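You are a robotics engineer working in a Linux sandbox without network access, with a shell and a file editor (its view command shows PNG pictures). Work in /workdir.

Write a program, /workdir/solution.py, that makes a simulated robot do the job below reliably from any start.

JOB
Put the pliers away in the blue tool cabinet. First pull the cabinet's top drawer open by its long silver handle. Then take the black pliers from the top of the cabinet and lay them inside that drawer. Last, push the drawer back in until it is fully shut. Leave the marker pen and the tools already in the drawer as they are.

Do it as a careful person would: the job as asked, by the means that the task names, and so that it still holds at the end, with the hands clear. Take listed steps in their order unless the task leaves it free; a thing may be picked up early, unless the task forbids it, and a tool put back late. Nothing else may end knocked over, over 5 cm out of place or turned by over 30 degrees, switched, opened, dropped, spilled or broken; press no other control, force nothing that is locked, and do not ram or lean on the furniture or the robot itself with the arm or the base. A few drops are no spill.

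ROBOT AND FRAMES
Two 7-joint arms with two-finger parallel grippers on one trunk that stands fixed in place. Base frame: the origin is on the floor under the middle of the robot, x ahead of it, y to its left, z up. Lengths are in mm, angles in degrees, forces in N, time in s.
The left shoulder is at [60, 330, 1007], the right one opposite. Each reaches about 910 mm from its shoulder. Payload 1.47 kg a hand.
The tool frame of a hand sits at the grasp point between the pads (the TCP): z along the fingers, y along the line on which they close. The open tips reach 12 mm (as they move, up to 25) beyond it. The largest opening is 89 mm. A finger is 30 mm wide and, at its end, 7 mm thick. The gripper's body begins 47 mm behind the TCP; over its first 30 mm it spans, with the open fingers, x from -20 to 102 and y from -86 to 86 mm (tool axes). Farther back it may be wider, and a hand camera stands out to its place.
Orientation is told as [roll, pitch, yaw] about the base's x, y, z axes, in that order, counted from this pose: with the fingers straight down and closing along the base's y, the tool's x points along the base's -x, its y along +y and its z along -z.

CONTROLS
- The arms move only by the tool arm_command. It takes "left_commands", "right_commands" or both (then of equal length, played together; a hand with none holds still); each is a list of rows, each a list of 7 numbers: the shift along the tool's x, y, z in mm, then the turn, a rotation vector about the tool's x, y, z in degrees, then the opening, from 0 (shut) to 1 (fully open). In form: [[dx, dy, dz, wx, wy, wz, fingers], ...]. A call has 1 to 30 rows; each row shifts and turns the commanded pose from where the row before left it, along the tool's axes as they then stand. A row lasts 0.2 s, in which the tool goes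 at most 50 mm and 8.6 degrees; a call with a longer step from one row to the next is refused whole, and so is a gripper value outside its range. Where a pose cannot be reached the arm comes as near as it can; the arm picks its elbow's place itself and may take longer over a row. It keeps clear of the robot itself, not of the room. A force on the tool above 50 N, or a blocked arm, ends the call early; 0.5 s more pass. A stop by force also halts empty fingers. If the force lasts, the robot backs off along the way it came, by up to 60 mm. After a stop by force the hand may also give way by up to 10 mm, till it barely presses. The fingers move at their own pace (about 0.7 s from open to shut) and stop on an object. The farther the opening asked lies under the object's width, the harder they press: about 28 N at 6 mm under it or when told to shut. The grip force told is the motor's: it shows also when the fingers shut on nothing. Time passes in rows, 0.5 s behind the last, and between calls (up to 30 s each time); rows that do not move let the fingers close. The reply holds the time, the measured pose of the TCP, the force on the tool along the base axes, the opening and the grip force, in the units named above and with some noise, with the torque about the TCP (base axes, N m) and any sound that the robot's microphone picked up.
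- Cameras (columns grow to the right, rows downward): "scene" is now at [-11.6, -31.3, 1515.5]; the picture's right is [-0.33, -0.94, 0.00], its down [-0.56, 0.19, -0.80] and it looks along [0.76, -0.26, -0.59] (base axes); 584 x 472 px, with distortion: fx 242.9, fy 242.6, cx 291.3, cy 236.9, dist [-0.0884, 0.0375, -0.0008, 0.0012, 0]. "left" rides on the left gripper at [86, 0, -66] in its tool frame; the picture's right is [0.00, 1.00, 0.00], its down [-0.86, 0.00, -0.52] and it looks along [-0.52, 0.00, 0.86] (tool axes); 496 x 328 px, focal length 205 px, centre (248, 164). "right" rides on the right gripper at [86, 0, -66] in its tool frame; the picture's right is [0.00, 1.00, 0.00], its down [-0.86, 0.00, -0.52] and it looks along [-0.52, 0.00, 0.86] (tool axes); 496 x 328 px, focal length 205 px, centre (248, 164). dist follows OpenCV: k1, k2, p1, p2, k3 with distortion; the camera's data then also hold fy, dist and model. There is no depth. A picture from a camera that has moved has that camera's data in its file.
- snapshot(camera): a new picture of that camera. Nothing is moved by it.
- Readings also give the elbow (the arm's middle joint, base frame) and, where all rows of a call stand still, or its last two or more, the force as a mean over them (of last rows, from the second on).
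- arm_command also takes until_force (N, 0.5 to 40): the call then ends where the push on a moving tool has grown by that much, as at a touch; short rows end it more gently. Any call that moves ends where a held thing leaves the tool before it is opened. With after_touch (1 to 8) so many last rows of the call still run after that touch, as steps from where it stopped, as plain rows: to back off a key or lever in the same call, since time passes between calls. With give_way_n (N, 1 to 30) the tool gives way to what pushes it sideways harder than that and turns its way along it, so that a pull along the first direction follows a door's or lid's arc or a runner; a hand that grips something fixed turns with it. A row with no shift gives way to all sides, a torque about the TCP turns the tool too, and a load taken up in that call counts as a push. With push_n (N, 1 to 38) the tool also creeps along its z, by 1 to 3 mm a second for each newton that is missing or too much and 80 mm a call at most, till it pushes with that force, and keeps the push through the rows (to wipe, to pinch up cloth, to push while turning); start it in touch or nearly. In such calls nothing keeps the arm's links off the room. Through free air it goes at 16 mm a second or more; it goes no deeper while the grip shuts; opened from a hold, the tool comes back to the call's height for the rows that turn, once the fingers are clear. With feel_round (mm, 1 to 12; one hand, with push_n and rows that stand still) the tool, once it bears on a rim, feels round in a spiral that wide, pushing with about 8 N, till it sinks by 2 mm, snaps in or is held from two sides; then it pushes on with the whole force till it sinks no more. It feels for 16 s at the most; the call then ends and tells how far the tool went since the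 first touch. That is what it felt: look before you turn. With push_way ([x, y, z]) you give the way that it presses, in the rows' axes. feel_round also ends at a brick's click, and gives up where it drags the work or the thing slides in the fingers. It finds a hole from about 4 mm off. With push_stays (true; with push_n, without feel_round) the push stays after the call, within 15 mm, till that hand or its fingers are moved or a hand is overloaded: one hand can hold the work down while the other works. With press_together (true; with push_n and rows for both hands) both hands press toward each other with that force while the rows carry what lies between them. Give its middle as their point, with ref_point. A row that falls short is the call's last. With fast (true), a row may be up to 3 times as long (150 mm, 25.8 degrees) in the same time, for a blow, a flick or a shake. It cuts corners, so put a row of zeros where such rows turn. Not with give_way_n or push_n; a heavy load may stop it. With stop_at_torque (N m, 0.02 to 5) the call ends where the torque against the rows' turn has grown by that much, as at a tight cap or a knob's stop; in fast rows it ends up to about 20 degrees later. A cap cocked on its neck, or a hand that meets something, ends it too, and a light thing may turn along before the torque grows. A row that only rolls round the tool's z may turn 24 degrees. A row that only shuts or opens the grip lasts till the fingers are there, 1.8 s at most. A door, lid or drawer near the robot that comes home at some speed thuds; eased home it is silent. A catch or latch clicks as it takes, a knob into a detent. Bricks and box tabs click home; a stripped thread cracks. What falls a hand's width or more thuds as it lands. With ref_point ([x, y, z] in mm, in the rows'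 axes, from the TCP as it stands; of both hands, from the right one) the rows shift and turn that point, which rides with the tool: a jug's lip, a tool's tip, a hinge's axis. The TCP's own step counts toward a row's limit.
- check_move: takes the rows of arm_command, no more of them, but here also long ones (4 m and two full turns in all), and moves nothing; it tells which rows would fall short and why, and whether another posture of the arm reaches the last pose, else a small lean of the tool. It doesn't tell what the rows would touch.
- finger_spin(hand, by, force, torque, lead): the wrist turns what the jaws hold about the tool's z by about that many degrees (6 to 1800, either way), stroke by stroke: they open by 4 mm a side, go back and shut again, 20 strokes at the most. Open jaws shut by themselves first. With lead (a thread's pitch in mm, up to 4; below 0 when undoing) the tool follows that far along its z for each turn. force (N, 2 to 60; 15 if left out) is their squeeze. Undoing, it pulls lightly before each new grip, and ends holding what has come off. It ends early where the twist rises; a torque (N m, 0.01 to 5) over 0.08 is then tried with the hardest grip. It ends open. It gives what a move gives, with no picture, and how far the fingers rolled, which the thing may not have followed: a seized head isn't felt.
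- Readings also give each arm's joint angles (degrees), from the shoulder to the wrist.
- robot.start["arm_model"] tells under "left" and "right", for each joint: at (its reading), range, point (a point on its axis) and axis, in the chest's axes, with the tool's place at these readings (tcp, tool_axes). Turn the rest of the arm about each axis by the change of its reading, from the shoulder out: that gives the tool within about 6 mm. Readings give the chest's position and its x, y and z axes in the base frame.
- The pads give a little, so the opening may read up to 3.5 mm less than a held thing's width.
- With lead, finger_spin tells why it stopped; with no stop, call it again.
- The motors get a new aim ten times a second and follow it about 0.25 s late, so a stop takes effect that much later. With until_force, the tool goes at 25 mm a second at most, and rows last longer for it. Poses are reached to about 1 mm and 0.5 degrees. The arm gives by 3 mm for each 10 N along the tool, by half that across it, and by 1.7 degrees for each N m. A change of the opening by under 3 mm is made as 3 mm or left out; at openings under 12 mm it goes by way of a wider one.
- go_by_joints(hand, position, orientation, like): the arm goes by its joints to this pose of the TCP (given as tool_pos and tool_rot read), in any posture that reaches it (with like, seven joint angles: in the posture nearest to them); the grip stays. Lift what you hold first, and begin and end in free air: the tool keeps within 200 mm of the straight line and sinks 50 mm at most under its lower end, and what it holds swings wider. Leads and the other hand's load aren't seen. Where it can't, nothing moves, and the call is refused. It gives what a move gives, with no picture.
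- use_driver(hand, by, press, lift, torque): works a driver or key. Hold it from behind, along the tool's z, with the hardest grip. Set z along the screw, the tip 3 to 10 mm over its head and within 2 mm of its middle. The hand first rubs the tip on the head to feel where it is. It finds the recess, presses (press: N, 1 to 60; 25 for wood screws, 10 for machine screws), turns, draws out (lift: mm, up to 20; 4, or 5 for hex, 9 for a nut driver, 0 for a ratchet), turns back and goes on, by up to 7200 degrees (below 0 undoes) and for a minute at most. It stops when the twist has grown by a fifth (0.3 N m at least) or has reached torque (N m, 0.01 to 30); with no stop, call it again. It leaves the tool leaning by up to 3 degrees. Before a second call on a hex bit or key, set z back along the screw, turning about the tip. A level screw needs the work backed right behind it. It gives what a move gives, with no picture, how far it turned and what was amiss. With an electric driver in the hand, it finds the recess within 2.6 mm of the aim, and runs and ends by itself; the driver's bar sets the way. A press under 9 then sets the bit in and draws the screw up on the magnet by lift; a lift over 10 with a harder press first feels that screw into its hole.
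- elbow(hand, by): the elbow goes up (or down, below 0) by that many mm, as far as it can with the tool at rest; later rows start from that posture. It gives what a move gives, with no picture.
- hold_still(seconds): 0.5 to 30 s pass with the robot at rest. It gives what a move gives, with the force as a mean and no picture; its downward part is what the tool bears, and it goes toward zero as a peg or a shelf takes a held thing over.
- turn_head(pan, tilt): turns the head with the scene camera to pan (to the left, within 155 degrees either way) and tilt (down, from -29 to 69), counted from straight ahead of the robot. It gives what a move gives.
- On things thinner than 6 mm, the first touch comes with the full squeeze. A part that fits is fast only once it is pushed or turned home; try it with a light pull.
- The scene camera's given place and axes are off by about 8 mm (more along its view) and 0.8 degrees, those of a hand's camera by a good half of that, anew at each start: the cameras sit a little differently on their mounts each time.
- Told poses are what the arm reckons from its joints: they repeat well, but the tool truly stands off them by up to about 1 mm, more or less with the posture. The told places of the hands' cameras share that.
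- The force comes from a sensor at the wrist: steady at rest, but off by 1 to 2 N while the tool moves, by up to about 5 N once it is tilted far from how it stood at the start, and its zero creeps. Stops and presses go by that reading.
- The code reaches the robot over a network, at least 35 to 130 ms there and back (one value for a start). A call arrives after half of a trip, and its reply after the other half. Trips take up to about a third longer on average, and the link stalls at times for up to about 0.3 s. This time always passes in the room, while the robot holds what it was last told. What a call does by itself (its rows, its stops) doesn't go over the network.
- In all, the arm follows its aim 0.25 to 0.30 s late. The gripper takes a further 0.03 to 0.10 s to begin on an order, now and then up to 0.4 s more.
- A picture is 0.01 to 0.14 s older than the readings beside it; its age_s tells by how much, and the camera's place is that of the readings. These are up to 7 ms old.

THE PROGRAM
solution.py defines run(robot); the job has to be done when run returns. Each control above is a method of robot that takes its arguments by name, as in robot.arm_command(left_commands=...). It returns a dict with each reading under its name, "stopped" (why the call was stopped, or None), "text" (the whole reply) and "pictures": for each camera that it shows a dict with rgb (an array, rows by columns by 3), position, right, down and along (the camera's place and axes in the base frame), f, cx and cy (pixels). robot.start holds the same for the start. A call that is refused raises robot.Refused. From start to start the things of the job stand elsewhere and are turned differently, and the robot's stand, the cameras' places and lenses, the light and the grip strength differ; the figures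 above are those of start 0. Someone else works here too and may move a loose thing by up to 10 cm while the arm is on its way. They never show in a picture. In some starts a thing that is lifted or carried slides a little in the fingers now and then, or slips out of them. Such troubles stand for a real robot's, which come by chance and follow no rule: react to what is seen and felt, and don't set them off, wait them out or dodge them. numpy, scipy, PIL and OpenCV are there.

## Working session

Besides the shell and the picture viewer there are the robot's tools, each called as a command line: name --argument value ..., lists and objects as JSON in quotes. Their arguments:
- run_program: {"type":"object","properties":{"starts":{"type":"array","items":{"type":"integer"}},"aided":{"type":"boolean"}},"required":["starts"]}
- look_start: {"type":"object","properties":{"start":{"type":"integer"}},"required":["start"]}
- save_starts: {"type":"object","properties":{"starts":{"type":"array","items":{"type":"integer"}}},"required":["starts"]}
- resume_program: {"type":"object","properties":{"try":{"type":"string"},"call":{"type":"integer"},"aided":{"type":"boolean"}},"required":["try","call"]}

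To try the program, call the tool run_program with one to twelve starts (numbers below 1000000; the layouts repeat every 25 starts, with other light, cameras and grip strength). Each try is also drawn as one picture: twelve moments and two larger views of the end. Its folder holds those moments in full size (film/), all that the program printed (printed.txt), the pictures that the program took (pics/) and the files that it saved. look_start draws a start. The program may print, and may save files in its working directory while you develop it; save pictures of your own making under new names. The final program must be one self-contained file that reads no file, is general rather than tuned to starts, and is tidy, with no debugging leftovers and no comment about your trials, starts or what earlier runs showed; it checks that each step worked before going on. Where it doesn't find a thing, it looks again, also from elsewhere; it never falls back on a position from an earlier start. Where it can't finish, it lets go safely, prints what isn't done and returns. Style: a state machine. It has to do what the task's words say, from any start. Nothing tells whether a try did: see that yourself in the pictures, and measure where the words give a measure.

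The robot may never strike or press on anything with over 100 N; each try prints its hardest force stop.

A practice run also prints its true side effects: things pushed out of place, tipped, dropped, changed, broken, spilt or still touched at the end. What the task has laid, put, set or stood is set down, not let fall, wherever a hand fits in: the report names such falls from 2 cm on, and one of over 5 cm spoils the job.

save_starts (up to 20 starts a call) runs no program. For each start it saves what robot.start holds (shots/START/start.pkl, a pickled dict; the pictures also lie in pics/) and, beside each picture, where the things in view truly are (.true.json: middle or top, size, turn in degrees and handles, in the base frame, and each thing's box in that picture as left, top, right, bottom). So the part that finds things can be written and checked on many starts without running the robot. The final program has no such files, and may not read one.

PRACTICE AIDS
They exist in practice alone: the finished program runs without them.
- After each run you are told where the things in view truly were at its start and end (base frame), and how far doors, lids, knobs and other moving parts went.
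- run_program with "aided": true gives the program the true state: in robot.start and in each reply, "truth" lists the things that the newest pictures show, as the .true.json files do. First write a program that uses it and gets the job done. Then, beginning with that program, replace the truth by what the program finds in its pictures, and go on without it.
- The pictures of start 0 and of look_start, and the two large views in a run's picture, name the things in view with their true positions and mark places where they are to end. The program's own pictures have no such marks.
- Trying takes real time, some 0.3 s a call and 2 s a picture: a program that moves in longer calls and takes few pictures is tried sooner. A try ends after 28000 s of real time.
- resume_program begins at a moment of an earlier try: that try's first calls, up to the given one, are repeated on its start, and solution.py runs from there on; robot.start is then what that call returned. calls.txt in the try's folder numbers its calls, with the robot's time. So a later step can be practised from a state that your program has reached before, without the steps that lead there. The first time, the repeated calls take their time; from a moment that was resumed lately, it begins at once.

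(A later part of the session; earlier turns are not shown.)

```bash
        if not self.seen.pliers.near(planned, 22, 12):
            return State.PICK
        pos, rot = tool_pose(self.cabinet, self.seen.pliers, z, grasp)
        back = stroke.places[0] - stroke.places[1]
        body.grip(hand, grasp.opening)
        body.line(hand, pos + back, rot)
        try:
            self.pinch(pos, rot, z, grasp)
        except Trouble:
            body.grip(hand, grasp.opening)
            body.line(hand, pos + back, speed=60)
            raise
        body.shift(hand, LIFT * UP, speed=50)
        if not self.holds():
            raise Trouble("they slipped out as they were lifted")
        return State.LAY

    def pinch(self, pos, rot, z, grasp):
        """Feels for the ground on both sides of the pliers and shuts the fingers just above it."""
        body, hand = self.body, self.hand
        open_lead = lead(rot, grasp.opening, -UP)
        touched = (body.line(hand, np.append(pos[:2], z + open_lead + 5), rot, until_force=5)
                   or body.shift(hand, -12 * UP, speed=8, until_force=3))
        ground = body.position(hand)[2] - open_lead
        if not touched or ground > z + 5 or np.linalg.norm((body.position(hand) - pos)[:2]) > 8:
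            raise Trouble("the fingers did not get down beside them")
        lowest = max(lead(rot, opening, -UP) for opening in np.linspace(grasp.width - 2, grasp.opening, 5))
        body.shift(hand, (lowest - open_lead + TIP_GAP) * UP, speed=30)
        body.grip(hand, grasp.width + 6)
        if abs(body.grip(hand, 0) - grasp.width + 2) > 4 + grasp.width / 8:
            raise Trouble("the fingers did not shut on them")
        self.grasp = grasp._replace(place=np.append(grasp.place[:2], body.position(hand)[2] - z), width=body.width(hand))

    def held_pliers(self):
        """The pose of the held pliers in the cabinet frame, and the height of their underside."""
        rot = self.cabinet.axes.T @ self.body.rotation(self.hand) @ self.grasp.rot.T
        place = self.tool() - rot @ self.grasp.place
        return Frame(*place[:2], np.degrees(np.arctan2(rot[1, 0], rot[0, 0]))), self.tool()[2] - self.grasp.place[2]

    def lay(self):
        body, hand, floor = self.body, self.hand, self.inside.tray
        pliers, z = self.held_pliers()
        plans = self.lay_plans(hand, body.joints(hand), pliers, z, self.grasp)
        if not plans:
            raise Trouble("no free spot is within reach")
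        stroke, path = plans[0].stroke, plans[0].path
        level = path[body.arms[hand].pose(path)[0][:, 2] > stroke.places[1][2] - 3]
        for posture in level[:0:-4][::-1]:
            if not body.follow(hand, [posture]) or not self.holds():
                raise Trouble("the arm did not get there" if self.holds() else "they slipped out on the way")
        self.seen = Sighting(stroke.detail, self.inside)
        above = body.position(hand)
        height = self.lower(stroke.places[2], stroke.rots[2])
        if not self.holds() or height > (6 if self.visits[State.LAY] == 1 else 18):
            body.shift(hand, above - body.position(hand))
            if self.holds():
                grid = level_grid(floor.low, floor.high, 0, Ground.CELL)
                self.inside = Clutter(floor, self.inside.covered | (np.linalg.norm(grid - stroke.detail.origin, axis=-1) < 8))
            raise Trouble("something is in the way there" if self.holds() else "they slipped out on the way down")
        self.release(above[2])
        return State.CHECK

    def lower(self, goal, rot):
        """Lowers the pliers till they bear on something; gives how far above the goal that is."""
        body, hand = self.body, self.hand
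        body.line(hand, goal + 8 * UP, rot, until_force=8)
        if self.holds() and body.position(hand)[2] < goal[2] + 45:
            body.shift(hand, (goal[2] - 8 - body.position(hand)[2]) * UP, speed=10, until_force=6)
        return body.position(hand)[2] - goal[2]

    def release(self, height):
        """Opens the fingers a little and takes them straight up."""
        body, hand = self.body, self.hand
        body.grip(hand, body.width(hand) + 16)
        self.grasp = None
        body.shift(hand, 22 * UP, speed=40)
        body.shift(hand, max(0.0, height - body.position(hand)[2]) * UP)

    def check(self):
        floor, expected, used = self.inside.tray, self.seen.pliers, []
        self.body.grip(self.hand, FULL_OPENING)
        self.laid = self.sight(self.body.view(self.hand), floor, expected) or any(
            self.sight(self.look(expected.origin + floor.z * UP, 300, used), floor, expected) for _ in range(2))
        if not self.laid:
            raise Trouble("they do not show there")
        return State.SHUT

    def finish(self):
        if self.holds():
            above = self.body.position(self.hand)
            self.body.shift(self.hand, (self.inside.tray.z - 5 - self.held_pliers()[1]) * UP, until_force=5)
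            self.release(above[2] + 20)
        for hand in sorted(HANDS, key=lambda hand: hand != self.hand):
            self.rest(hand)
        return State.DONE


def run(robot):
    Job(robot).run()
E
python3 - <<'E'
s=open('p1_head.py').read()
s=s.replace("from collections import namedtuple\n","from collections import Counter, namedtuple\nfrom enum import Enum\n")
s=s.rstrip()+'''

    def near(self, other, distance, angle):
        turned = abs((self.yaw - other.yaw + 180) % 360 - 180)
        return np.linalg.norm(self.origin - other.origin) < distance and turned < angle


'''
open('p1_head.py','w').write(s)
s=open('p2_kin.py').read()
s=s.replace("    LEAST_BEND = 30.0  # of the elbow joint, so that the arm is never quite stretched\n","").replace('''    # Centre in the tool frame and''','''    REACH = 910.0
    LEAST_BEND = 30.0  # of the elbow joint, so that the arm is never quite stretched
    # Centre in the tool frame and''')
open('p2_kin.py','w').write(s)
s=open('dbg.py').read()
s=s.replace("o['stopped'] or '',extra or '')","(o['stopped'] or '')[11:90],[e for e in extra if not e.startswith('stopped')] or '')")
open('dbg.py','w').write(s)
E
cat > dbg2.py <<'E'

def _wrap(cls,name,show):
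    f=getattr(cls,name)
    def g(self,*a,**k):
        t=_time.process_time()
        if show is None: print('==',name)
        r=f(self,*a,**k)
        if show: print('#',name,show(self,a,r),'(%.1fs)'%(_time.process_time()-t))
        return r
    setattr(cls,name,g)
for _n in 'locate open_drawer inspect find nudge pick lay check shut_drawer finish'.split(): _wrap(Job,_n,None)
_f=lambda F:(np.round(F.origin[:2],1).tolist(),round(float(F.yaw),1))
def _d(d):
    if isinstance(d,Grasp): return (np.round(d.place).tolist(),np.round(d.rot[:,2],2).tolist(),d.width,d.opening)
    return _f(d) if isinstance(d,Frame) else d
_wrap(Ground,'find_pliers',lambda s,a,r:(round(float(r[0]),2),_f(r[1]),s.tray.z))
_wrap(Job,'begin',lambda s,a,r:(len(a[0]),round(float(r.cost),1),r.hand,_d(r.stroke.detail),np.round(r.path[-1]).astype(int).tolist(),'cab',_f(s.cabinet),round(float(s.out),1)))
_wrap(Job,'lay_plans',lambda s,a,r:(len(r),r and (round(float(r[0].cost),1),_d(r[0].stroke.detail))))
_wrap(Job,'feel_handle',lambda s,a,r:r)
_wrap(Job,'lower',lambda s,a,r:r)
_md=measure_drawer
def measure_drawer(*a):
    r=_md(*a);print('# measure_drawer',a[2],r);return r
_run=run
def run(robot):
    import sys,traceback
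    so=sys.stdout;sys.stdout=open('out.txt','w');robot=Spy(robot)
    try: _run(robot)
    finally:
        robot.save();sys.stdout.close();sys.stdout=so
        print(''.join(l for l in open('out.txt') if l[0] not in ' #=' or 'REFUSED' in l))
E
cat > mk.sh <<'E'
cd /workdir/dev
cat p1_head.py p2_kin.py p3_body.py p4_vis.py p5_task.py > ../solution.py
if [ "$1" = dbg ]; then cat dbg.py dbg2.py $2 >> ../solution.py; fi
python3 -m py_compile ../solution.py; wc -l ../solution.py
E
sh mk.sh dbg
```

```text
1314 ../solution.py
```

run_program --starts '[2]' --aided true

```text
start 2: the program ran to its end; ended at 150 s after 77 calls; force stops 0; side effects: none; picture: runs/006_start2/film.png
truly, at the start (base frame, mm): top tool cabinet drawer middle [700.0, -417.0, 872.0], slid to 0.0 (shut 0.0, open 375.0); pliers middle [641.0, -444.0, 968.0], turned 142.0 degrees; marker cap middle [481.0, -515.0, 968.0], turned 0.0 degrees; marker middle [481.0, -463.0, 968.0], turned 0.0 degrees; bottom right fittings cabinet drawer middle [594.0, -664.0, 1282.0], slid to 0.0 (shut 0.0, open 125.0); top right fittings cabinet drawer middle [594.0, -664.0, 1363.0], slid to 0.0 (shut 0.0, open 125.0)
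truly, at the end (base frame, mm): top tool cabinet drawer middle [700.0, -417.0, 872.0], slid to -0.0 (shut 0.0, open 375.0); pliers middle [554.0, -450.0, 860.0], turned 144.0 degrees; marker cap middle [481.0, -515.0, 968.0], turned 0.0 degrees; marker middle [481.0, -463.0, 968.0], turned 0.0 degrees; bottom right fittings cabinet drawer middle [594.0, -664.0, 1282.0], slid to 0.0 (shut 0.0, open 125.0)
truly, parts that move: top tool cabinet drawer slides from 0 (shut) to 375 (open) mm: 0 at the start, 0 to 308.4 on the way, -0 at the end; bottom right fittings cabinet drawer slides from 0 (shut) to 125 (open) mm: 0 at the start, 0 to 0 on the way, 0 at the end; top right fittings cabinet drawer slides from 0 (shut) to 125 (open) mm: 0 at the start, 0 to 0 on the way, 0 at the end; bottom middle fittings cabinet drawer slides from 0 (shut) to 125 (open) mm: 0 at the start, 0 to 0 on the way, 0 at the end; top middle fittings cabinet drawer slides from 0 (shut) to 125 (open) mm: 0 at the start, 0 to 0 on the way, 0 at the end; bottom left fittings cabinet drawer slides from 0 (shut) to 125 (open) mm: 0 at the start, 0 to 0 on the way, 0 at the end; top left fittings cabinet drawer slides from 0 (shut) to 125 (open) mm: 0 at the start, 0 to 0 on the way, 0 at the end; second tool cabinet drawer slides from 0 (shut) to 375 (open) mm: 0 at the start, 0 to 0 on the way, 0 at the end
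The pliers are in the drawer and it is shut.
```

```bash
cd /workdir/dev; cat mk.sh; wc -l p*.py dbg*.py; cat p1_head.py p2_kin.py p3_body.py
```

```text
cd /workdir/dev
cat p1_head.py p2_kin.py p3_body.py p4_vis.py p5_task.py > ../solution.py
if [ "$1" = dbg ]; then cat dbg.py dbg2.py $2 >> ../solution.py; fi
python3 -m py_compile ../solution.py; wc -l ../solution.py
   98 p1_head.py
  222 p2_kin.py
   95 p3_body.py
  271 p4_vis.py
  570 p5_task.py
   27 dbg.py
   31 dbg2.py
 1314 total
"""Put the pliers away in the top drawer of the blue tool cabinet.

Lengths are in mm, angles in degrees, forces in N. The cabinet frame has its
origin on the floor under the middle of the shut top handle's front face: u runs
along the handle, a out of the cabinet, z up.
"""

from collections import Counter, namedtuple
from enum import Enum
from itertools import product

import cv2
import numpy as np
from scipy import ndimage, optimize, stats
from scipy.spatial.transform import Rotation as Rot

HANDS = ("left", "right")
UP = np.array([0.0, 0.0, 1.0])
FINGERS_DOWN = np.diag([-1.0, 1.0, -1.0])
FULL_OPENING = 89.0

PLIERS_MIDDLE = 10.0  # height of their outline above what they lie on

# A level surface with a wall round it: low and high corner (u, a), height, and height of the wall.
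Tray = namedtuple("Tray", "low high z wall")

# The build of the cabinet and the fixed furniture round it; boxes are low and high corners.
RIM_Z, HANDLE_Z, DRAWER_TOP_Z = 968.0, 916.0, 928.0
HANDLE_DEPTH, FRONT_DEPTH = 31.0, 52.0  # from the handle's face to the outside and inside of the drawer's front
MAT = Tray(np.array([-332.0, -477.0]), np.array([332.0, -43.0]), 959.0, 10.0)
CABINET = ((-341, -484, 0), (341, -33, RIM_Z))
FITTINGS_CABINET = ((-172, -497, 1240), (172, -326, 1420))
FURNITURE = (
    CABINET,
    FITTINGS_CABINET,
    ((-150, -497, 1160), (150, -485, 1520)),  # its rails
    ((-332, -477, 0), (332, -43, 978)),  # things on the mat
    ((-296, -33, 0), (296, 0, 835)),  # lower handles
    ((-4000, -900, 0), (4000, -497, 3000)),  # wall behind
    ((880, -900, 0), (1400, 4000, 3000)),  # wall beside
    ((-112, 582, 0), (900, 4000, 872)),  # workbench
    ((120, 582, 0), (900, 4000, 1130)),  # things on the workbench
)


def drawer_floor(out):
    """The part of the floor that shows when the top drawer stands out that far."""
    return Tray(np.array([-300.0, -32.0]), np.array([300.0, out - FRONT_DEPTH]), 852.0, 80.0)


def drawer_walls(out):
    front = ((-322, out - FRONT_DEPTH, 835), (322, out, DRAWER_TOP_Z))
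    return (front, ((-314, -60, 835), (-300, out - 31, 918)), ((300, -60, 835), (314, out - 31, 918)))


def obstacles(out):
    return FURNITURE + drawer_walls(out) + (((-314, -60, 835), (314, out - 31, 868)),)


class Trouble(Exception):
    """A step did not work."""


def unit(v):
    v = np.asarray(v, float)
    return v / np.linalg.norm(v, axis=-1, keepdims=True)


def turn(axis, degrees):
    return Rot.from_rotvec(unit(axis) * degrees, degrees=True).as_matrix()


def tool_axes(z, x):
    """The tool's rotation with its fingers along z and its camera side toward x."""
    z = unit(z)
    x = unit(np.asarray(x, float) - np.dot(x, z) * z)
    return np.column_stack([x, np.cross(z, x), z])


class Frame:
    """A level frame, given by its place and its turn in the base frame."""

    def __init__(self, x, y, yaw):
        self.origin, self.yaw = np.array([x, y, 0.0]), yaw
        self.axes = turn(UP, yaw)
        self.u, self.a = self.axes[:, 0], self.axes[:, 1]

    def to_base(self, points):
        return np.asarray(points, float) @ self.axes.T + self.origin

    def to_local(self, points):
        return (np.asarray(points, float) - self.origin) @ self.axes

    def near(self, other, distance, angle):
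        turned = abs((self.yaw - other.yaw + 180) % 360 - 180)
        return np.linalg.norm(self.origin - other.origin) < distance and turned < angle


# ------------------------------------------------------------------ kinematics and planning


class Arm:
    """Kinematics of one arm, with its links wrapped in balls. Joint angles come in rows."""

    REACH = 910.0
    LEAST_BEND = 30.0  # of the elbow joint, so that the arm is never quite stretched
    # Centre in the tool frame and radius: gripper body, finger links and camera, then the fingers.
    HAND = ((0, 0, -195, 46), (0, 0, -150, 46), (0, 0, -108, 48), (0, 30, -78, 30), (0, -30, -78, 30),
            (0, 62, -64, 26), (0, -62, -64, 26), (84, 0, -70, 26), (58, 0, -98, 24))
    FINGERS = ((0, 45, -12, 28), (0, -45, -12, 28), (0, 0, 2, 26))

    def __init__(self, start, hand):
        model = start["arm_model"][hand]
        chest, axes = np.array(start["chest position"]), np.array(start["chest axes"])
        self.hand, self.at = hand, np.array(model["at"])
        self.low, self.high = np.array(model["range"]).T
        self.point = np.array(model["point"]) @ axes + chest
        self.axis = unit(np.array(model["axis"]) @ axes)
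        self.cross = np.array([np.cross(np.eye(3), a) for a in self.axis])
        self.tcp = np.array(model["tcp"]) @ axes + chest
        self.tool = Rot.from_matrix((np.array(model["tool_axes"]) @ axes).T).as_matrix()
        shoulder, upper, elbow, wrist = self.point[[0, 2, 3, 5]]
        bend = wrist + ((elbow - wrist) @ self.axis[4]) * self.axis[4]
        balls = [(0, shoulder - d * UP, 68) for d in (90, 170)]
        balls += [(1, shoulder + s * self.axis[1], 68) for s in (-45, 45)]
        balls += [(1, shoulder + t * (upper - shoulder), 68) for t in (0.3, 0.55, 0.8)]
        balls += [(2, elbow + s * self.axis[3], 62) for s in (-40, 40)]
        balls += [(3, bend + 0.12 * (wrist - bend) + s * self.axis[3], 58) for s in (-35, 35)]
        balls += [(4, bend + t * (wrist - bend), 56) for t in (0.3, 0.45, 0.6, 0.72)]
        balls += [(4, bend + t * (wrist - bend) + s * self.axis[5], 50) for t in (0.85, 1) for s in (-32, 32)]
        balls += [(5, self.tcp - 242 * self.tool[:, 2] + s * self.axis[5], 50) for s in (-20, 20)]
        balls += [(6, self.tcp + self.tool @ b[:3], b[3]) for b in self.HAND + self.FINGERS]
        self.link, self.centre, self.radius = (np.array(column) for column in zip(*balls))
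        self.moves = np.linalg.norm(self.centre - shoulder, axis=1) * (self.link > 0) > 60
        self.is_tip = np.arange(len(balls)) >= len(balls) - len(self.FINGERS)

    def frames(self, q):
        """Rotation and shift of every link, counted from the model's posture."""
        angle = np.radians(np.atleast_2d(q) - self.at)[..., None, None]
        own = np.eye(3) + np.sin(angle) * self.cross + (1 - np.cos(angle)) * (self.cross @ self.cross)
        offset = self.point - np.einsum("njab,jb->nja", own, self.point)
        rot, shift = [own[:, 0]], [offset[:, 0]]
        for j in range(1, 7):
            shift.append(shift[-1] + np.einsum("nab,nb->na", rot[-1], offset[:, j]))
            rot.append(rot[-1] @ own[:, j])
        return np.stack(rot, 1), np.stack(shift, 1)

    def pose(self, q):
        rot, shift = self.frames(q)
        return rot[:, 6] @ self.tcp + shift[:, 6], rot[:, 6] @ self.tool

    def balls(self, q):
        rot, shift = self.frames(q)
        return np.einsum("nkab,kb->nka", rot[:, self.link], self.centre) + shift[:, self.link]

    def slack(self, q):
        """How far the joint nearest to a limit is from it."""
        return np.minimum(q - self.low, self.high - q).min(-1)

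    def solve(self, pos, rot, seeds, rounds, relax=0.0):
        """Damped least squares from each seed; gives the postures and which of them reach."""
        q, lever = np.array(seeds, float), 200.0
        middle, half = (self.high + self.low) / 2, (self.high - self.low) / 2
        for count in range(rounds + 1):
            links, shift = self.frames(q)
            tcp = links[:, 6] @ self.tcp + shift[:, 6]
            twist = Rot.from_matrix(rot @ (links[:, 6] @ self.tool).transpose(0, 2, 1)).as_rotvec()
            miss = np.hstack([pos - tcp, lever * twist])
            size = np.linalg.norm(miss, axis=1)
            if count == rounds:
                return q, size < 1.0
            axis = np.einsum("njab,jb->nja", links, self.axis)
            point = np.einsum("njab,jb->nja", links, self.point) + shift
            jac = np.concatenate([np.cross(axis, tcp[:, None] - point), lever * axis], 2)
            drift = -((q - middle) / half) ** 5 * (relax if count < rounds - 8 else 0.0)
            miss = miss * np.minimum(1, 120 / (size + 1e-9))[:, None] - np.einsum("nja,nj->na", jac, drift)
            gain = np.linalg.solve(jac.transpose(0, 2, 1) @ jac + 150 * np.eye(6), miss[..., None])
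            step = np.degrees((jac @ gain)[..., 0] + drift)
            step *= np.minimum(1, 20 / (np.abs(step).max(1, keepdims=True) + 1e-9))
            q = np.clip(q + step, self.low + 3, self.high - 3)
            q[:, 3] = np.maximum(q[:, 3], self.LEAST_BEND)


def box_distance(points, boxes):
    """Distance of each point from the nearest box, below zero inside."""
    nearest = np.full(points.shape[:-1], np.inf)
    for low, high in boxes:
        out = np.maximum(np.subtract(low, points), np.subtract(points, high))
        nearest = np.minimum(nearest, np.linalg.norm(np.maximum(out, 0), axis=-1) + np.minimum(out.max(-1), 0))
    return nearest


# Straight moves of the tool through places, with one rotation for all or one for each.
Stroke = namedtuple("Stroke", "places rots cost detail", defaults=[None])
Plan = namedtuple("Plan", "cost hand stroke path")


class Planner:
    """Chooses postures and ways for one arm that keep clear of the room and the robot."""

    TRUNK = (((-170, -460, 0), (170, 460, 745)), ((-170, -60, 0), (-20, 60, 1450)), ((-150, -110, 1420), (50, 110, 1620)))
    LEAST_ROOM = 6.0
    JOINT_COST = np.array([1.0, 1.0, 0.8, 0.7, 0.5, 0.5, 0.25])

    def __init__(self, arm, now, other, other_now, cabinet, boxes, random):
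        self.arm, self.now, self.cabinet, self.boxes, self.random = arm, now, cabinet, boxes, random
        self.other, self.other_radius = other.balls(other_now)[0], other.radius

    def room(self, q, tips=True):
        """The least gap between the arm and anything else; the finger tips may be left out."""
        arm = self.arm
        balls = arm.balls(q)
        gap = box_distance(self.cabinet.to_local(balls), self.boxes) - arm.radius
        gap = gap[:, arm.moves & (tips | ~arm.is_tip)]
        outer, inner, hand = arm.link >= 2, arm.link <= 1, arm.link >= 5
        fore, end = (arm.link == 3) | (arm.link == 4), (arm.link == 6) & (arm.radius < 40)
        return np.min([
            gap.min(1),
            (box_distance(balls[:, outer], self.TRUNK) - arm.radius[outer]).min(1),
            self.apart(balls[:, outer], arm.radius[outer], self.other[None], self.other_radius) - 15,
            self.apart(balls[:, hand], arm.radius[hand], balls[:, inner], arm.radius[inner]),
            self.apart(balls[:, end], arm.radius[end], balls[:, fore], arm.radius[fore]) + 15,
        ], axis=0)

    @staticmethod
    def apart(one, one_radius, two, two_radius):
        square = (one ** 2).sum(-1)[:, :, None] + (two ** 2).sum(-1)[:, None] - 2 * one @ two.transpose(0, 2, 1)
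        return (np.sqrt(np.maximum(square, 0)) - one_radius[:, None] - two_radius).min((1, 2))

    def seeds(self, count, each):
        """Postures to start solving from: like the present one, or random."""
        q = self.random.uniform(0.7 * self.arm.low, 0.7 * self.arm.high, (count * each, 7))
        q[:, 3] = self.random.uniform(30, 130, len(q))
        q[::each] = self.now
        q[1::each, :6] = self.now[:6]
        q[2::each, :4] = self.now[:4]
        q[3::each, :6] = (0, 20, 0, 80, 0, 70)
        return q

    def rank(self, strokes, begin=None, tries=8):
        """Plans for the strokes that the arm can do, the best first; begin fixes the first posture."""
        arm = self.arm
        if not strokes:
            return []
        index = np.repeat(np.arange(len(strokes)), tries if begin is None else 1)
        places = np.array([s.places for s in strokes])[index]
        rots = np.array([np.broadcast_to(s.rots, (len(s.places), 3, 3)) for s in strokes])[index]
        if begin is None:
            q, good = arm.solve(places[:, 0], rots[:, 0], self.seeds(len(strokes), tries), 45, relax=0.25)
        else:
            q, good = arm.solve(places[:, 0], rots[:, 0], np.tile(begin, (len(index), 1)), 12)
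        path, room = q[:, None], self.room(q, tips=begin is None)
        for leg in range(1, places.shape[1]):
            twist = Rot.from_matrix(rots[:, leg] @ rots[:, leg - 1].transpose(0, 2, 1)).as_rotvec()
            shift = places[:, leg] - places[:, leg - 1]
            steps = int(max(np.linalg.norm(shift, axis=1).max() / 35, np.linalg.norm(twist, axis=1).max() / 0.2)) + 1
            for t in np.linspace(0, 1, steps + 1)[1:]:
                good &= room > self.LEAST_ROOM
                if not good.any():
                    return []
                index, places, rots, twist, shift, path, room = (
                    v[good] for v in (index, places, rots, twist, shift, path, room))
                rot = Rot.from_rotvec(t * twist).as_matrix() @ rots[:, leg - 1]
                q, good = arm.solve(places[:, leg - 1] + t * shift, rot, path[:, -1], 6)
                good &= np.abs(q - path[:, -1]).max(1) < 28
                path, room = np.hstack([path, q[:, None]]), np.minimum(room, self.room(q, tips=False))
        cost = np.array([s.cost for s in strokes])[index]
        cost = cost + np.abs(np.diff(path, axis=1)).sum(1) @ self.JOINT_COST / 200
        if begin is None:
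            cost += np.abs(path[:, 0] - self.now) @ self.JOINT_COST / 120
        cost += np.maximum(0, 30 - room) / 8 + np.maximum(0, 25 - arm.slack(path).min(1)) / 5
        cost += np.maximum(0, 42 - path[..., 3].min(1)) / 10
        good &= room > self.LEAST_ROOM
        return [Plan(cost[i], arm.hand, strokes[index[i]], path[i]) for i in np.argsort(cost) if good[i]]

    def route(self, goal):
        """Postures that lead to the goal, wide of everything except near the two ends; None if there are none."""
        ends = np.array([self.now, goal])
        room_at_ends = self.room(ends) - 4
        for widening in (0.7, 0.1):
            def free(one, two):
                q = np.linspace(one, two, int(np.abs(two - one).max() // 2) + 2)
                need = (room_at_ends + widening * np.abs(q[:, None] - ends).max(-1)).min(1)
                return (self.room(q) >= np.minimum(need, 35)).all()

            way = [self.now, goal] if free(self.now, goal) else self.search(goal, free)
            if way:
                return self.shorten(way, free)
        return None

    def search(self, goal, free):
        """Grows two random trees toward each other."""
        low = np.maximum(np.minimum(self.now, goal) - 60, self.arm.low + 8)
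        high = np.minimum(np.maximum(self.now, goal) + 60, self.arm.high - 8)
        low[3] = max(low[3], Arm.LEAST_BEND + 5)
        trees = [[[self.now]], [[goal]]]
        for count in range(1500):
            grown, other = trees[count % 2], trees[1 - count % 2]
            aim = self.random.uniform(low, high)
            branch = min(grown, key=lambda b: np.abs(b[-1] - aim) @ self.JOINT_COST)
            tip = branch[-1] + (aim - branch[-1]) * min(1, 35 / np.abs(aim - branch[-1]).max())
            if not free(branch[-1], tip):
                continue
            grown.append(branch + [tip])
            meet = min(other, key=lambda b: np.abs(b[-1] - tip) @ self.JOINT_COST)
            if free(tip, meet[-1]):
                way = grown[-1] + meet[::-1]
                return way[::-1] if count % 2 else way
        return None

    @staticmethod
    def shorten(way, free):
        fine = [q for one, two in zip(way, way[1:]) for q in np.linspace(one, two, 4, endpoint=False)] + [way[-1]]
        short, at = [], 0
        while at < len(fine) - 1:
            at = next((k for k in range(len(fine) - 1, at + 1, -1) if free(fine[at], fine[k])), at + 1)
            short.append(fine[at])
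        return short


# ------------------------------------------------------------------ the robot


def tip_reach(opening):
    """How far the finger tips stand beyond the TCP: they swing on 55 mm links."""
    return np.sqrt(55.0 ** 2 - (opening / 2 - 9.0) ** 2) - 30.0


def finger_points(opening):
    """Points on the outline of both fingers, in the tool frame."""
    return np.array([(x, side * (opening / 2 + outer * (7 + back / 8)), tip_reach(opening) - back)
                     for x, side, outer, back in product((-15, 0, 15), (-1, 1), (0, 1), (0, 10, 22, 40))])


def lead(rot, opening, way):
    """How far the fingers stand ahead of the TCP in a direction."""
    return (finger_points(opening) @ rot.T @ way).max()


class Body:
    """The robot's controls in terms of base-frame poses, with its newest readings."""

    def __init__(self, robot):
        self.robot, self.reading = robot, robot.start
        self.arms = {hand: Arm(robot.start, hand) for hand in HANDS}
        self.opening = {hand: self.width(hand) for hand in HANDS}

    def position(self, hand):
        return np.array(self.reading[hand + "_tool_pos"])

    def rotation(self, hand):
        return Rot.from_euler("xyz", self.reading[hand + "_tool_rot"], degrees=True).as_matrix() @ FINGERS_DOWN

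    def joints(self, hand):
        return np.array(self.reading[hand + "_joint angles"])

    def width(self, hand):
        return self.reading[hand + "_grip_width"]

    def view(self, camera):
        return View(self, camera, self.robot.snapshot(camera=camera)["pictures"][camera])

    def turn_head(self, pan, tilt):
        self.reading = self.robot.turn_head(pan=float(pan), tilt=float(tilt))

    def play(self, hand, rows, **options):
        """Runs rows of shift and turn; gives why they were stopped, or None."""
        fingers = float(np.clip(self.opening[hand] / FULL_OPENING, 0, 1))
        rows = [[*map(float, row), fingers] for row in rows]
        for first in range(0, len(rows), 30):
            self.reading = self.robot.arm_command(**{hand + "_commands": rows[first:first + 30]}, **options)
            if self.reading["stopped"]:
                return self.reading["stopped"]
        return None

    def shift(self, hand, by, rot=None, speed=100.0, **options):
        """Shifts the tool along a straight line, turning it to rot; gives why it was stopped, or None."""
        now = self.rotation(hand)
        twist = np.zeros(3) if rot is None else Rot.from_matrix(now.T @ rot).as_rotvec(degrees=True)
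        count = int(max(np.linalg.norm(by) / (0.2 * speed), np.linalg.norm(twist) / 5)) + 1
        rows = []
        for _ in range(count):
            rows.append([*(now.T @ by / count), *(twist / count)])
            now = now @ Rot.from_rotvec(twist / count, degrees=True).as_matrix()
        return self.play(hand, rows, **options)

    def line(self, hand, goal, rot=None, **options):
        """Moves a tool that touches nothing straight to a pose."""
        return self.shift(hand, goal - self.position(hand), rot, **options)

    def grip(self, hand, opening):
        """Sets the fingers' opening; gives the width at which they came to rest."""
        if abs(opening - self.opening[hand]) > 1:
            self.opening[hand] = opening
            self.play(hand, np.zeros((2, 6)))
        return self.width(hand)

    def follow(self, hand, route):
        """Goes through postures in hops short enough to keep to the way; False if the arm left it."""
        for goal in route:
            start = self.joints(hand)
            hops = int((np.abs(goal - start) * Planner.JOINT_COST).max() // 30) + 1
            for q in np.linspace(start, goal, hops + 1)[1:]:
                pos, rot = self.arms[hand].pose(q)
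                angles = Rot.from_matrix(rot[0] @ FINGERS_DOWN).as_euler("xyz", degrees=True)
                try:
                    self.reading = self.robot.go_by_joints(
                        hand=hand, position=pos[0].tolist(), orientation=angles.tolist(), like=q.tolist())
                except self.robot.Refused:
                    return False
                if self.reading["stopped"] or np.abs(self.joints(hand) - q).max() > 20:
                    return False
        return True
```

```bash
cd /workdir/dev; cat p4_vis.py
```

```text
# ------------------------------------------------------------------ seeing


class View:
    """A picture with its camera, and a mask of the pixels that the robot does not hide."""

    def __init__(self, body, camera, picture):
        self.camera, self.position = camera, np.array(picture["position"], float)
        self.axes = np.array([picture["right"], picture["down"], picture["along"]], float)
        self.focal = np.array([picture["f"], picture.get("fy", picture["f"])])
        self.centre = np.array([picture["cx"], picture["cy"]])
        self.dist = np.array(picture.get("dist", np.zeros(5)), float)
        self.rgb = np.asarray(picture["rgb"], np.float32)
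        self.clear = np.ones(self.rgb.shape[:2], np.uint8)
        for hand in HANDS:
            if hand == camera:
                self.hide_fingers(body.position(hand), body.rotation(hand), body.width(hand))
            else:
                self.hide_arm(body.arms[hand], body.joints(hand))

    def project(self, points):
        """Pixels of base-frame points; those behind the camera fall outside the picture."""
        local = (points - self.position) @ self.axes.T
        x, y = np.clip(np.moveaxis(local[..., :2], -1, 0) / np.maximum(local[..., 2], 1), -4, 4)
        k1, k2, p1, p2, k3 = self.dist
        r = np.minimum(x * x + y * y, 4)
        gain = 1 + r * (k1 + r * (k2 + r * k3))
        bent = np.stack([x * gain + 2 * p1 * x * y + p2 * (r + 2 * x * x),
                         y * gain + 2 * p2 * x * y + p1 * (r + 2 * y * y)], -1)
        return np.where(local[..., 2:] > 1, bent * self.focal + self.centre, -1000).astype(np.float32)

    def hide(self, corners):
        corners = corners[(corners - self.position) @ self.axes[2] > 5]
        if len(corners) > 2:
            cv2.fillConvexPoly(self.clear, cv2.convexHull(self.project(corners).astype(np.int32)), 0)

    def hide_arm(self, arm, q):
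        shell = 1.1 * unit([d for d in product((-1, 0, 1), repeat=3) if any(d)])
        for centre, radius in zip(arm.balls(q)[0], arm.radius):
            self.hide(centre + radius * shell)

    def hide_fingers(self, pos, rot, opening):
        for side, (thick, front) in product((-1, 1), ((15, tip_reach(opening) + 4), (36, -22))):
            across = side * (opening / 2 - 5), side * (opening / 2 + thick)
            self.hide(np.array(list(product((-21, 21), across, (-75, front)))) @ rot.T + pos)

    def sample(self, points):
        """The colours at a grid of base-frame points, and which of them are in sight."""
        pixels = self.project(points)
        colour = cv2.remap(self.rgb, pixels, None, cv2.INTER_LINEAR, borderMode=cv2.BORDER_REPLICATE)
        return colour, cv2.remap(self.clear, pixels, None, cv2.INTER_NEAREST) > 0


def level_grid(low, high, z, cell):
    x, y = np.meshgrid(np.arange(low[0], high[0] + cell / 2, cell), np.arange(low[1], high[1] + cell / 2, cell))
    return np.stack([x, y, np.full(x.shape, float(z))], -1)


def blueness(colour):
    return colour[..., 2] - colour[..., 0]


def guess_cabinet(views):
    """The pose at which a dark rectangle in a blue rim suits the pictures best."""
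    cell = 8.0
    grid = level_grid((-200, -1400), (1600, 1400), RIM_Z, cell)
    rise_x, rise_y, mat = np.zeros((3,) + grid.shape[:2], np.float32)
    for view in views:
        colour, seen = view.sample(grid)
        white = np.percentile(view.rgb.mean(-1), 90)
        blue = np.clip((blueness(colour) / (colour.mean(-1) + 0.15 * white) - 0.1) / 0.2, 0, 1)
        dark = np.clip((0.45 - colour.mean(-1) / white) / 0.15, 0, 1) * (1 - blue)
        weight = ndimage.maximum_filter(dark, 5) * ndimage.minimum_filter(seen, 3)
        for rise, axis in ((rise_x, 1), (rise_y, 0)):
            rise += weight * blue * (np.roll(dark, 2, axis) - np.roll(dark, -2, axis))
        mat += seen * (dark - 0.7)
    half, middle = (MAT.high - MAT.low) / 2, (MAT.high + MAT.low) / 2
    patch = level_grid((-432, -432), (432, 432), 0, cell)
    guesses = []
    for yaw in range(0, 180, 2):
        axes = turn(UP, yaw)
        local = (patch @ axes)[..., :2]
        out = np.abs(local) - half
        normal = (np.sign(local) * np.exp(-((out - 4) / 14) ** 2) * (out[..., ::-1] < 0)) @ axes[:2, :2].T
        score = sum(cv2.filter2D(image, -1, kernel, borderType=cv2.BORDER_CONSTANT) for image, kernel in (
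            (rise_x, normal[..., 0]), (rise_y, normal[..., 1]), (mat, 0.1 * (out.max(-1) < 0))))
        best = np.unravel_index(score.argmax(), score.shape)
        guesses.append((score[best], yaw, grid[best]))
    _, yaw, centre = max(guesses, key=lambda guess: guess[0])
    frames = [Frame(*(centre[:2] - turn(UP, y)[:2, :2] @ middle), y) for y in (yaw, yaw - 180)]
    # The cabinet backs on to a wall, so the robot stands on the drawers' side of its middle.
    return max(frames, key=lambda frame: frame.to_local(np.zeros(3))[1])


def rim_line(view, cabinet, axis, side):
    """Where one side of the mat meets the rim: its shift, its turn and the length seen, or None."""
    across = np.arange(-30.0, 31.0)
    along = np.arange(MAT.low[1 - axis] + 25, MAT.high[1 - axis] - 25, 2.0)
    along = along[:len(along) // 10 * 10]
    points = np.full((len(along), len(across), 3), RIM_Z)
    points[..., axis] = (MAT.high if side > 0 else MAT.low)[axis] + side * across
    points[..., 1 - axis] = along[:, None]
    colour, seen = view.sample(cabinet.to_base(points))
    colour, seen = colour.reshape(-1, 10, len(across), 3).mean(1), seen.reshape(len(along) // 10, -1).all(1)
    rise = ndimage.gaussian_filter1d(blueness(colour), 2.0, axis=1, order=1)
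    good = seen & (rise.max(1) > 1.0) & (np.abs(across[rise.argmax(1)]) < 27)
    at = along.reshape(-1, 10).mean(1)[good] - along.mean()
    shift = side * across[rise.argmax(1)][good]
    if len(at) < 6:
        return None
    slope, offset = stats.siegelslopes(shift, at)
    near = np.abs(shift - slope * at - offset) < 2.5
    if near.sum() < 6:
        return None
    slope, offset = np.polyfit(at[near], shift[near], 1)
    return offset, np.degrees(slope) * (1 if axis else -1), at[near].std() * np.sqrt(12)


def robust_mean(values, weights, scale):
    mean = np.median(values)
    for _ in range(5):
        mean = np.average(values, weights=weights / (1 + ((values - mean) / scale) ** 2))
    return mean


def fit_cabinet(views, cabinet):
    """Refines the cabinet's pose on the rim's four sides; None unless three of them show."""
    middle = np.append((MAT.high + MAT.low) / 2, 0)
    for _ in range(3):
        lines = []
        for view, axis, side in product(views, (0, 1), (-1, 1)):
            line = rim_line(view, cabinet, axis, side)
            if line and abs(line[1]) < 5:
                eye = cabinet.to_local(view.position)
                slant = abs((MAT.high if side > 0 else MAT.low)[axis] - eye[axis]) / max(eye[2] - RIM_Z, 1)
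                lines.append((axis, side, *line, (0.4 if view.camera == "scene" else 1.0) / (1 + slant ** 2)))
        if len({line[:2] for line in lines}) < 3:
            return None
        axis, _, offset, twist, length, trust = np.array(lines).T
        weight = trust * np.minimum(length, 400) ** 2
        shift = [robust_mean(offset[axis == k], weight[axis == k], 8.0) for k in (0, 1)]
        yaw = cabinet.yaw + robust_mean(twist, weight, 0.8)
        cabinet = Frame(*(cabinet.to_base(middle + (*shift, 0)) - turn(UP, yaw) @ middle)[:2], yaw)
    return cabinet


def measure_drawer(view, cabinet, about):
    """How far the top drawer stands out, from the blue top edge of its front; None if that does not show."""
    grid = level_grid((-270, max(about - 130, 0)), (270, max(about + 10, 60)), DRAWER_TOP_Z, 2.0)
    colour, seen = view.sample(cabinet.to_base(grid))
    blue = np.array([np.median(row[ok]) if ok.sum() > 40 else 0.0 for row, ok in zip(blueness(colour), seen)])
    ridge = -ndimage.gaussian_filter1d(blue, 4.0, order=2, mode="nearest") * 16
    return grid[ridge.argmax(), 0, 1] + (HANDLE_DEPTH + FRONT_DEPTH) / 2 if ridge.max() > 4 else None


def pliers_parts(points):
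    """Signed distances of points in the pliers' frame (x toward the jaws) from their steel and their grips."""
    x, y = points[..., 0], np.abs(points[..., 1])
    grips = np.maximum(np.abs(y - np.interp(x, (-87, -40, -10, 14), (20.5, 20, 18, 14.5))) - 6.8, np.abs(x + 36.5) - 50.5)
    neck = np.maximum(np.abs(y - np.interp(x, (14, 34), (13.5, 7))) - 5.2, np.abs(x - 24) - 10)
    head = np.maximum(y - np.interp(x, (31, 52, 66, 87), (11, 11.5, 13, 6)), np.abs(x - 59) - 28)
    return np.minimum(neck, head), grips


def pliers_look(points):
    """The log brightness of pliers on a dark ground, and where it counts."""
    steel, grips = pliers_parts(points)
    outline = np.minimum(steel, grips)
    between = np.exp(-((points[..., 0] - 10) / 40) ** 2 - (points[..., 1] / 12) ** 2)
    look = -0.3 * np.exp(-np.maximum(outline, 0) / 10) - 0.3 * between
    for part, level in ((grips, 0.15), (steel, 0.8)):
        cover = np.clip(0.5 - part / 3, 0, 1)
        look = look * (1 - cover) + level * cover
    return look.astype(np.float32), (outline < 12).astype(np.float32)


class Ground:
    """A picture of a level tray (the cabinet's top or the drawer's floor) as seen from straight above."""

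    CELL = 2.0

    def __init__(self, view, cabinet, tray, boxes):
        self.view, self.cabinet, self.tray = view, cabinet, tray
        self.grid = level_grid(tray.low, tray.high, tray.z + PLIERS_MIDDLE, self.CELL)
        self.colour, self.seen = view.sample(cabinet.to_base(self.grid))
        self.seen &= ~hidden(self.grid, cabinet.to_local(view.position), boxes)
        self.shade = np.log(self.colour.max(-1) + 8)
        if self.seen.any():
            self.shade -= self.bare_shade()

    def bare_shade(self):
        """The brightness of the tray itself, which changes only slowly."""
        nearest = ndimage.distance_transform_edt(~self.seen, return_distances=False, return_indices=True)
        rough = ndimage.median_filter(self.shade[tuple(nearest)][::4, ::4], 15)
        return cv2.resize(ndimage.gaussian_filter(rough, 1.5), self.shade.shape[::-1])

    def things(self, pliers=None):
        """The cells that things cover, leaving out specks of paint and the given pliers."""
        marked = self.seen & (self.shade > 0.4)
        if pliers is not None:
            marked &= np.minimum(*pliers_parts(pliers.to_local(self.grid))) > 7
        labels, _ = ndimage.label(ndimage.binary_closing(marked, iterations=2) | marked)
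        sizes = [np.array(labels[box].shape) * self.CELL for box in ndimage.find_objects(labels)]
        return np.array([False] + [size.max() >= 24 and size.min() >= 8 for size in sizes])[labels]

    def find_pliers(self):
        """The likeness (up to 1) and the pose, in the cabinet frame, of what looks most like the pliers."""
        seen = self.seen.astype(np.float32)
        shade = np.clip(self.shade, -0.7, 0.8).astype(np.float32) * seen
        small = [cv2.GaussianBlur(image, (3, 3), 0)[::2, ::2] for image in (seen, shade)]
        patch = level_grid((-104, -104), (104, 104), 0, 2 * self.CELL)
        guesses = []
        for yaw in range(0, 360, 6):
            look, counts = pliers_look(patch @ turn(UP, yaw))
            score = likeness(lambda image, kernel: cv2.filter2D(image, -1, kernel, borderType=cv2.BORDER_CONSTANT),
                             *small, look, counts)
            best = np.unravel_index(score.argmax(), score.shape)
            guesses.append((score[best], *self.grid[::2, ::2][best][:2], yaw))
        shape = level_grid((-100, -40), (100, 40), 0, self.CELL)
        look, counts = pliers_look(shape)

        def misfit(pose):
            cells = ((Frame(*pose).to_base(shape)[..., :2] - self.tray.low) / self.CELL).T[::-1]
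            images = [ndimage.map_coordinates(image, cells, order=1).T for image in (seen, shade)]
            return -likeness(lambda image, kernel: (image * kernel).sum(), *images, look, counts)

        fits = [optimize.minimize(misfit, guess[1:], method="Nelder-Mead", options=dict(
            initial_simplex=guess[1:] + 3 * np.eye(4, 3, -1), xatol=0.1, fatol=1e-3)) for guess in sorted(guesses)[-6:]]
        fit = min(fits, key=lambda f: f.fun)
        return -fit.fun, Frame(*fit.x)


class Clutter:
    """Tells how much room there is among the things in a tray."""

    HEIGHT = 24.0

    def __init__(self, tray, covered):
        self.tray, self.covered = tray, covered
        self.distance = ndimage.distance_transform_edt(~covered) * Ground.CELL if covered.any() else covered + 1e3

    def gap(self, points):
        """The least level gap of each set of points (u, a, height above the tray) to the things and the wall."""
        flat, height = points[..., :2], points[..., 2]
        cells = np.moveaxis((flat - self.tray.low) / Ground.CELL, -1, 0)[::-1]
        things = ndimage.map_coordinates(self.distance, cells, order=0, mode="nearest")
        wall = np.minimum(flat - self.tray.low, self.tray.high - flat).min(-1)
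        return np.minimum(np.where(height < self.HEIGHT, things, np.inf),
                          np.where(height < self.tray.wall + 3, wall, np.inf)).min(-1)


def likeness(total, seen, shade, look, counts):
    """Correlation of a picture with a pattern over what is seen of it; total sums an image under a kernel."""
    area = np.maximum(total(seen, counts), 1)
    shade_sum, look_sum = total(shade, counts), total(seen, counts * look)
    both = total(shade, counts * look) - shade_sum * look_sum / area
    spread = np.maximum(total(shade * shade, counts) - shade_sum ** 2 / area, 0) + 0.005 * counts.sum()
    whole = (counts * look ** 2).sum() - (counts * look).sum() ** 2 / counts.sum()
    return both / np.sqrt(spread * whole)


def hidden(points, eye, boxes):
    """Which points have a box between them and the eye."""
    toward = np.where(np.abs(eye - points) < 1e-6, 1e-6, eye - points)
    blocked = np.zeros(points.shape[:-1], bool)
    for box in boxes:
        ends = np.array([(corner - points) / toward for corner in np.array(box)])
        blocked |= np.maximum(ends.min(0).max(-1), 0) < np.minimum(ends.max(0).min(-1), 1)
    return blocked
```

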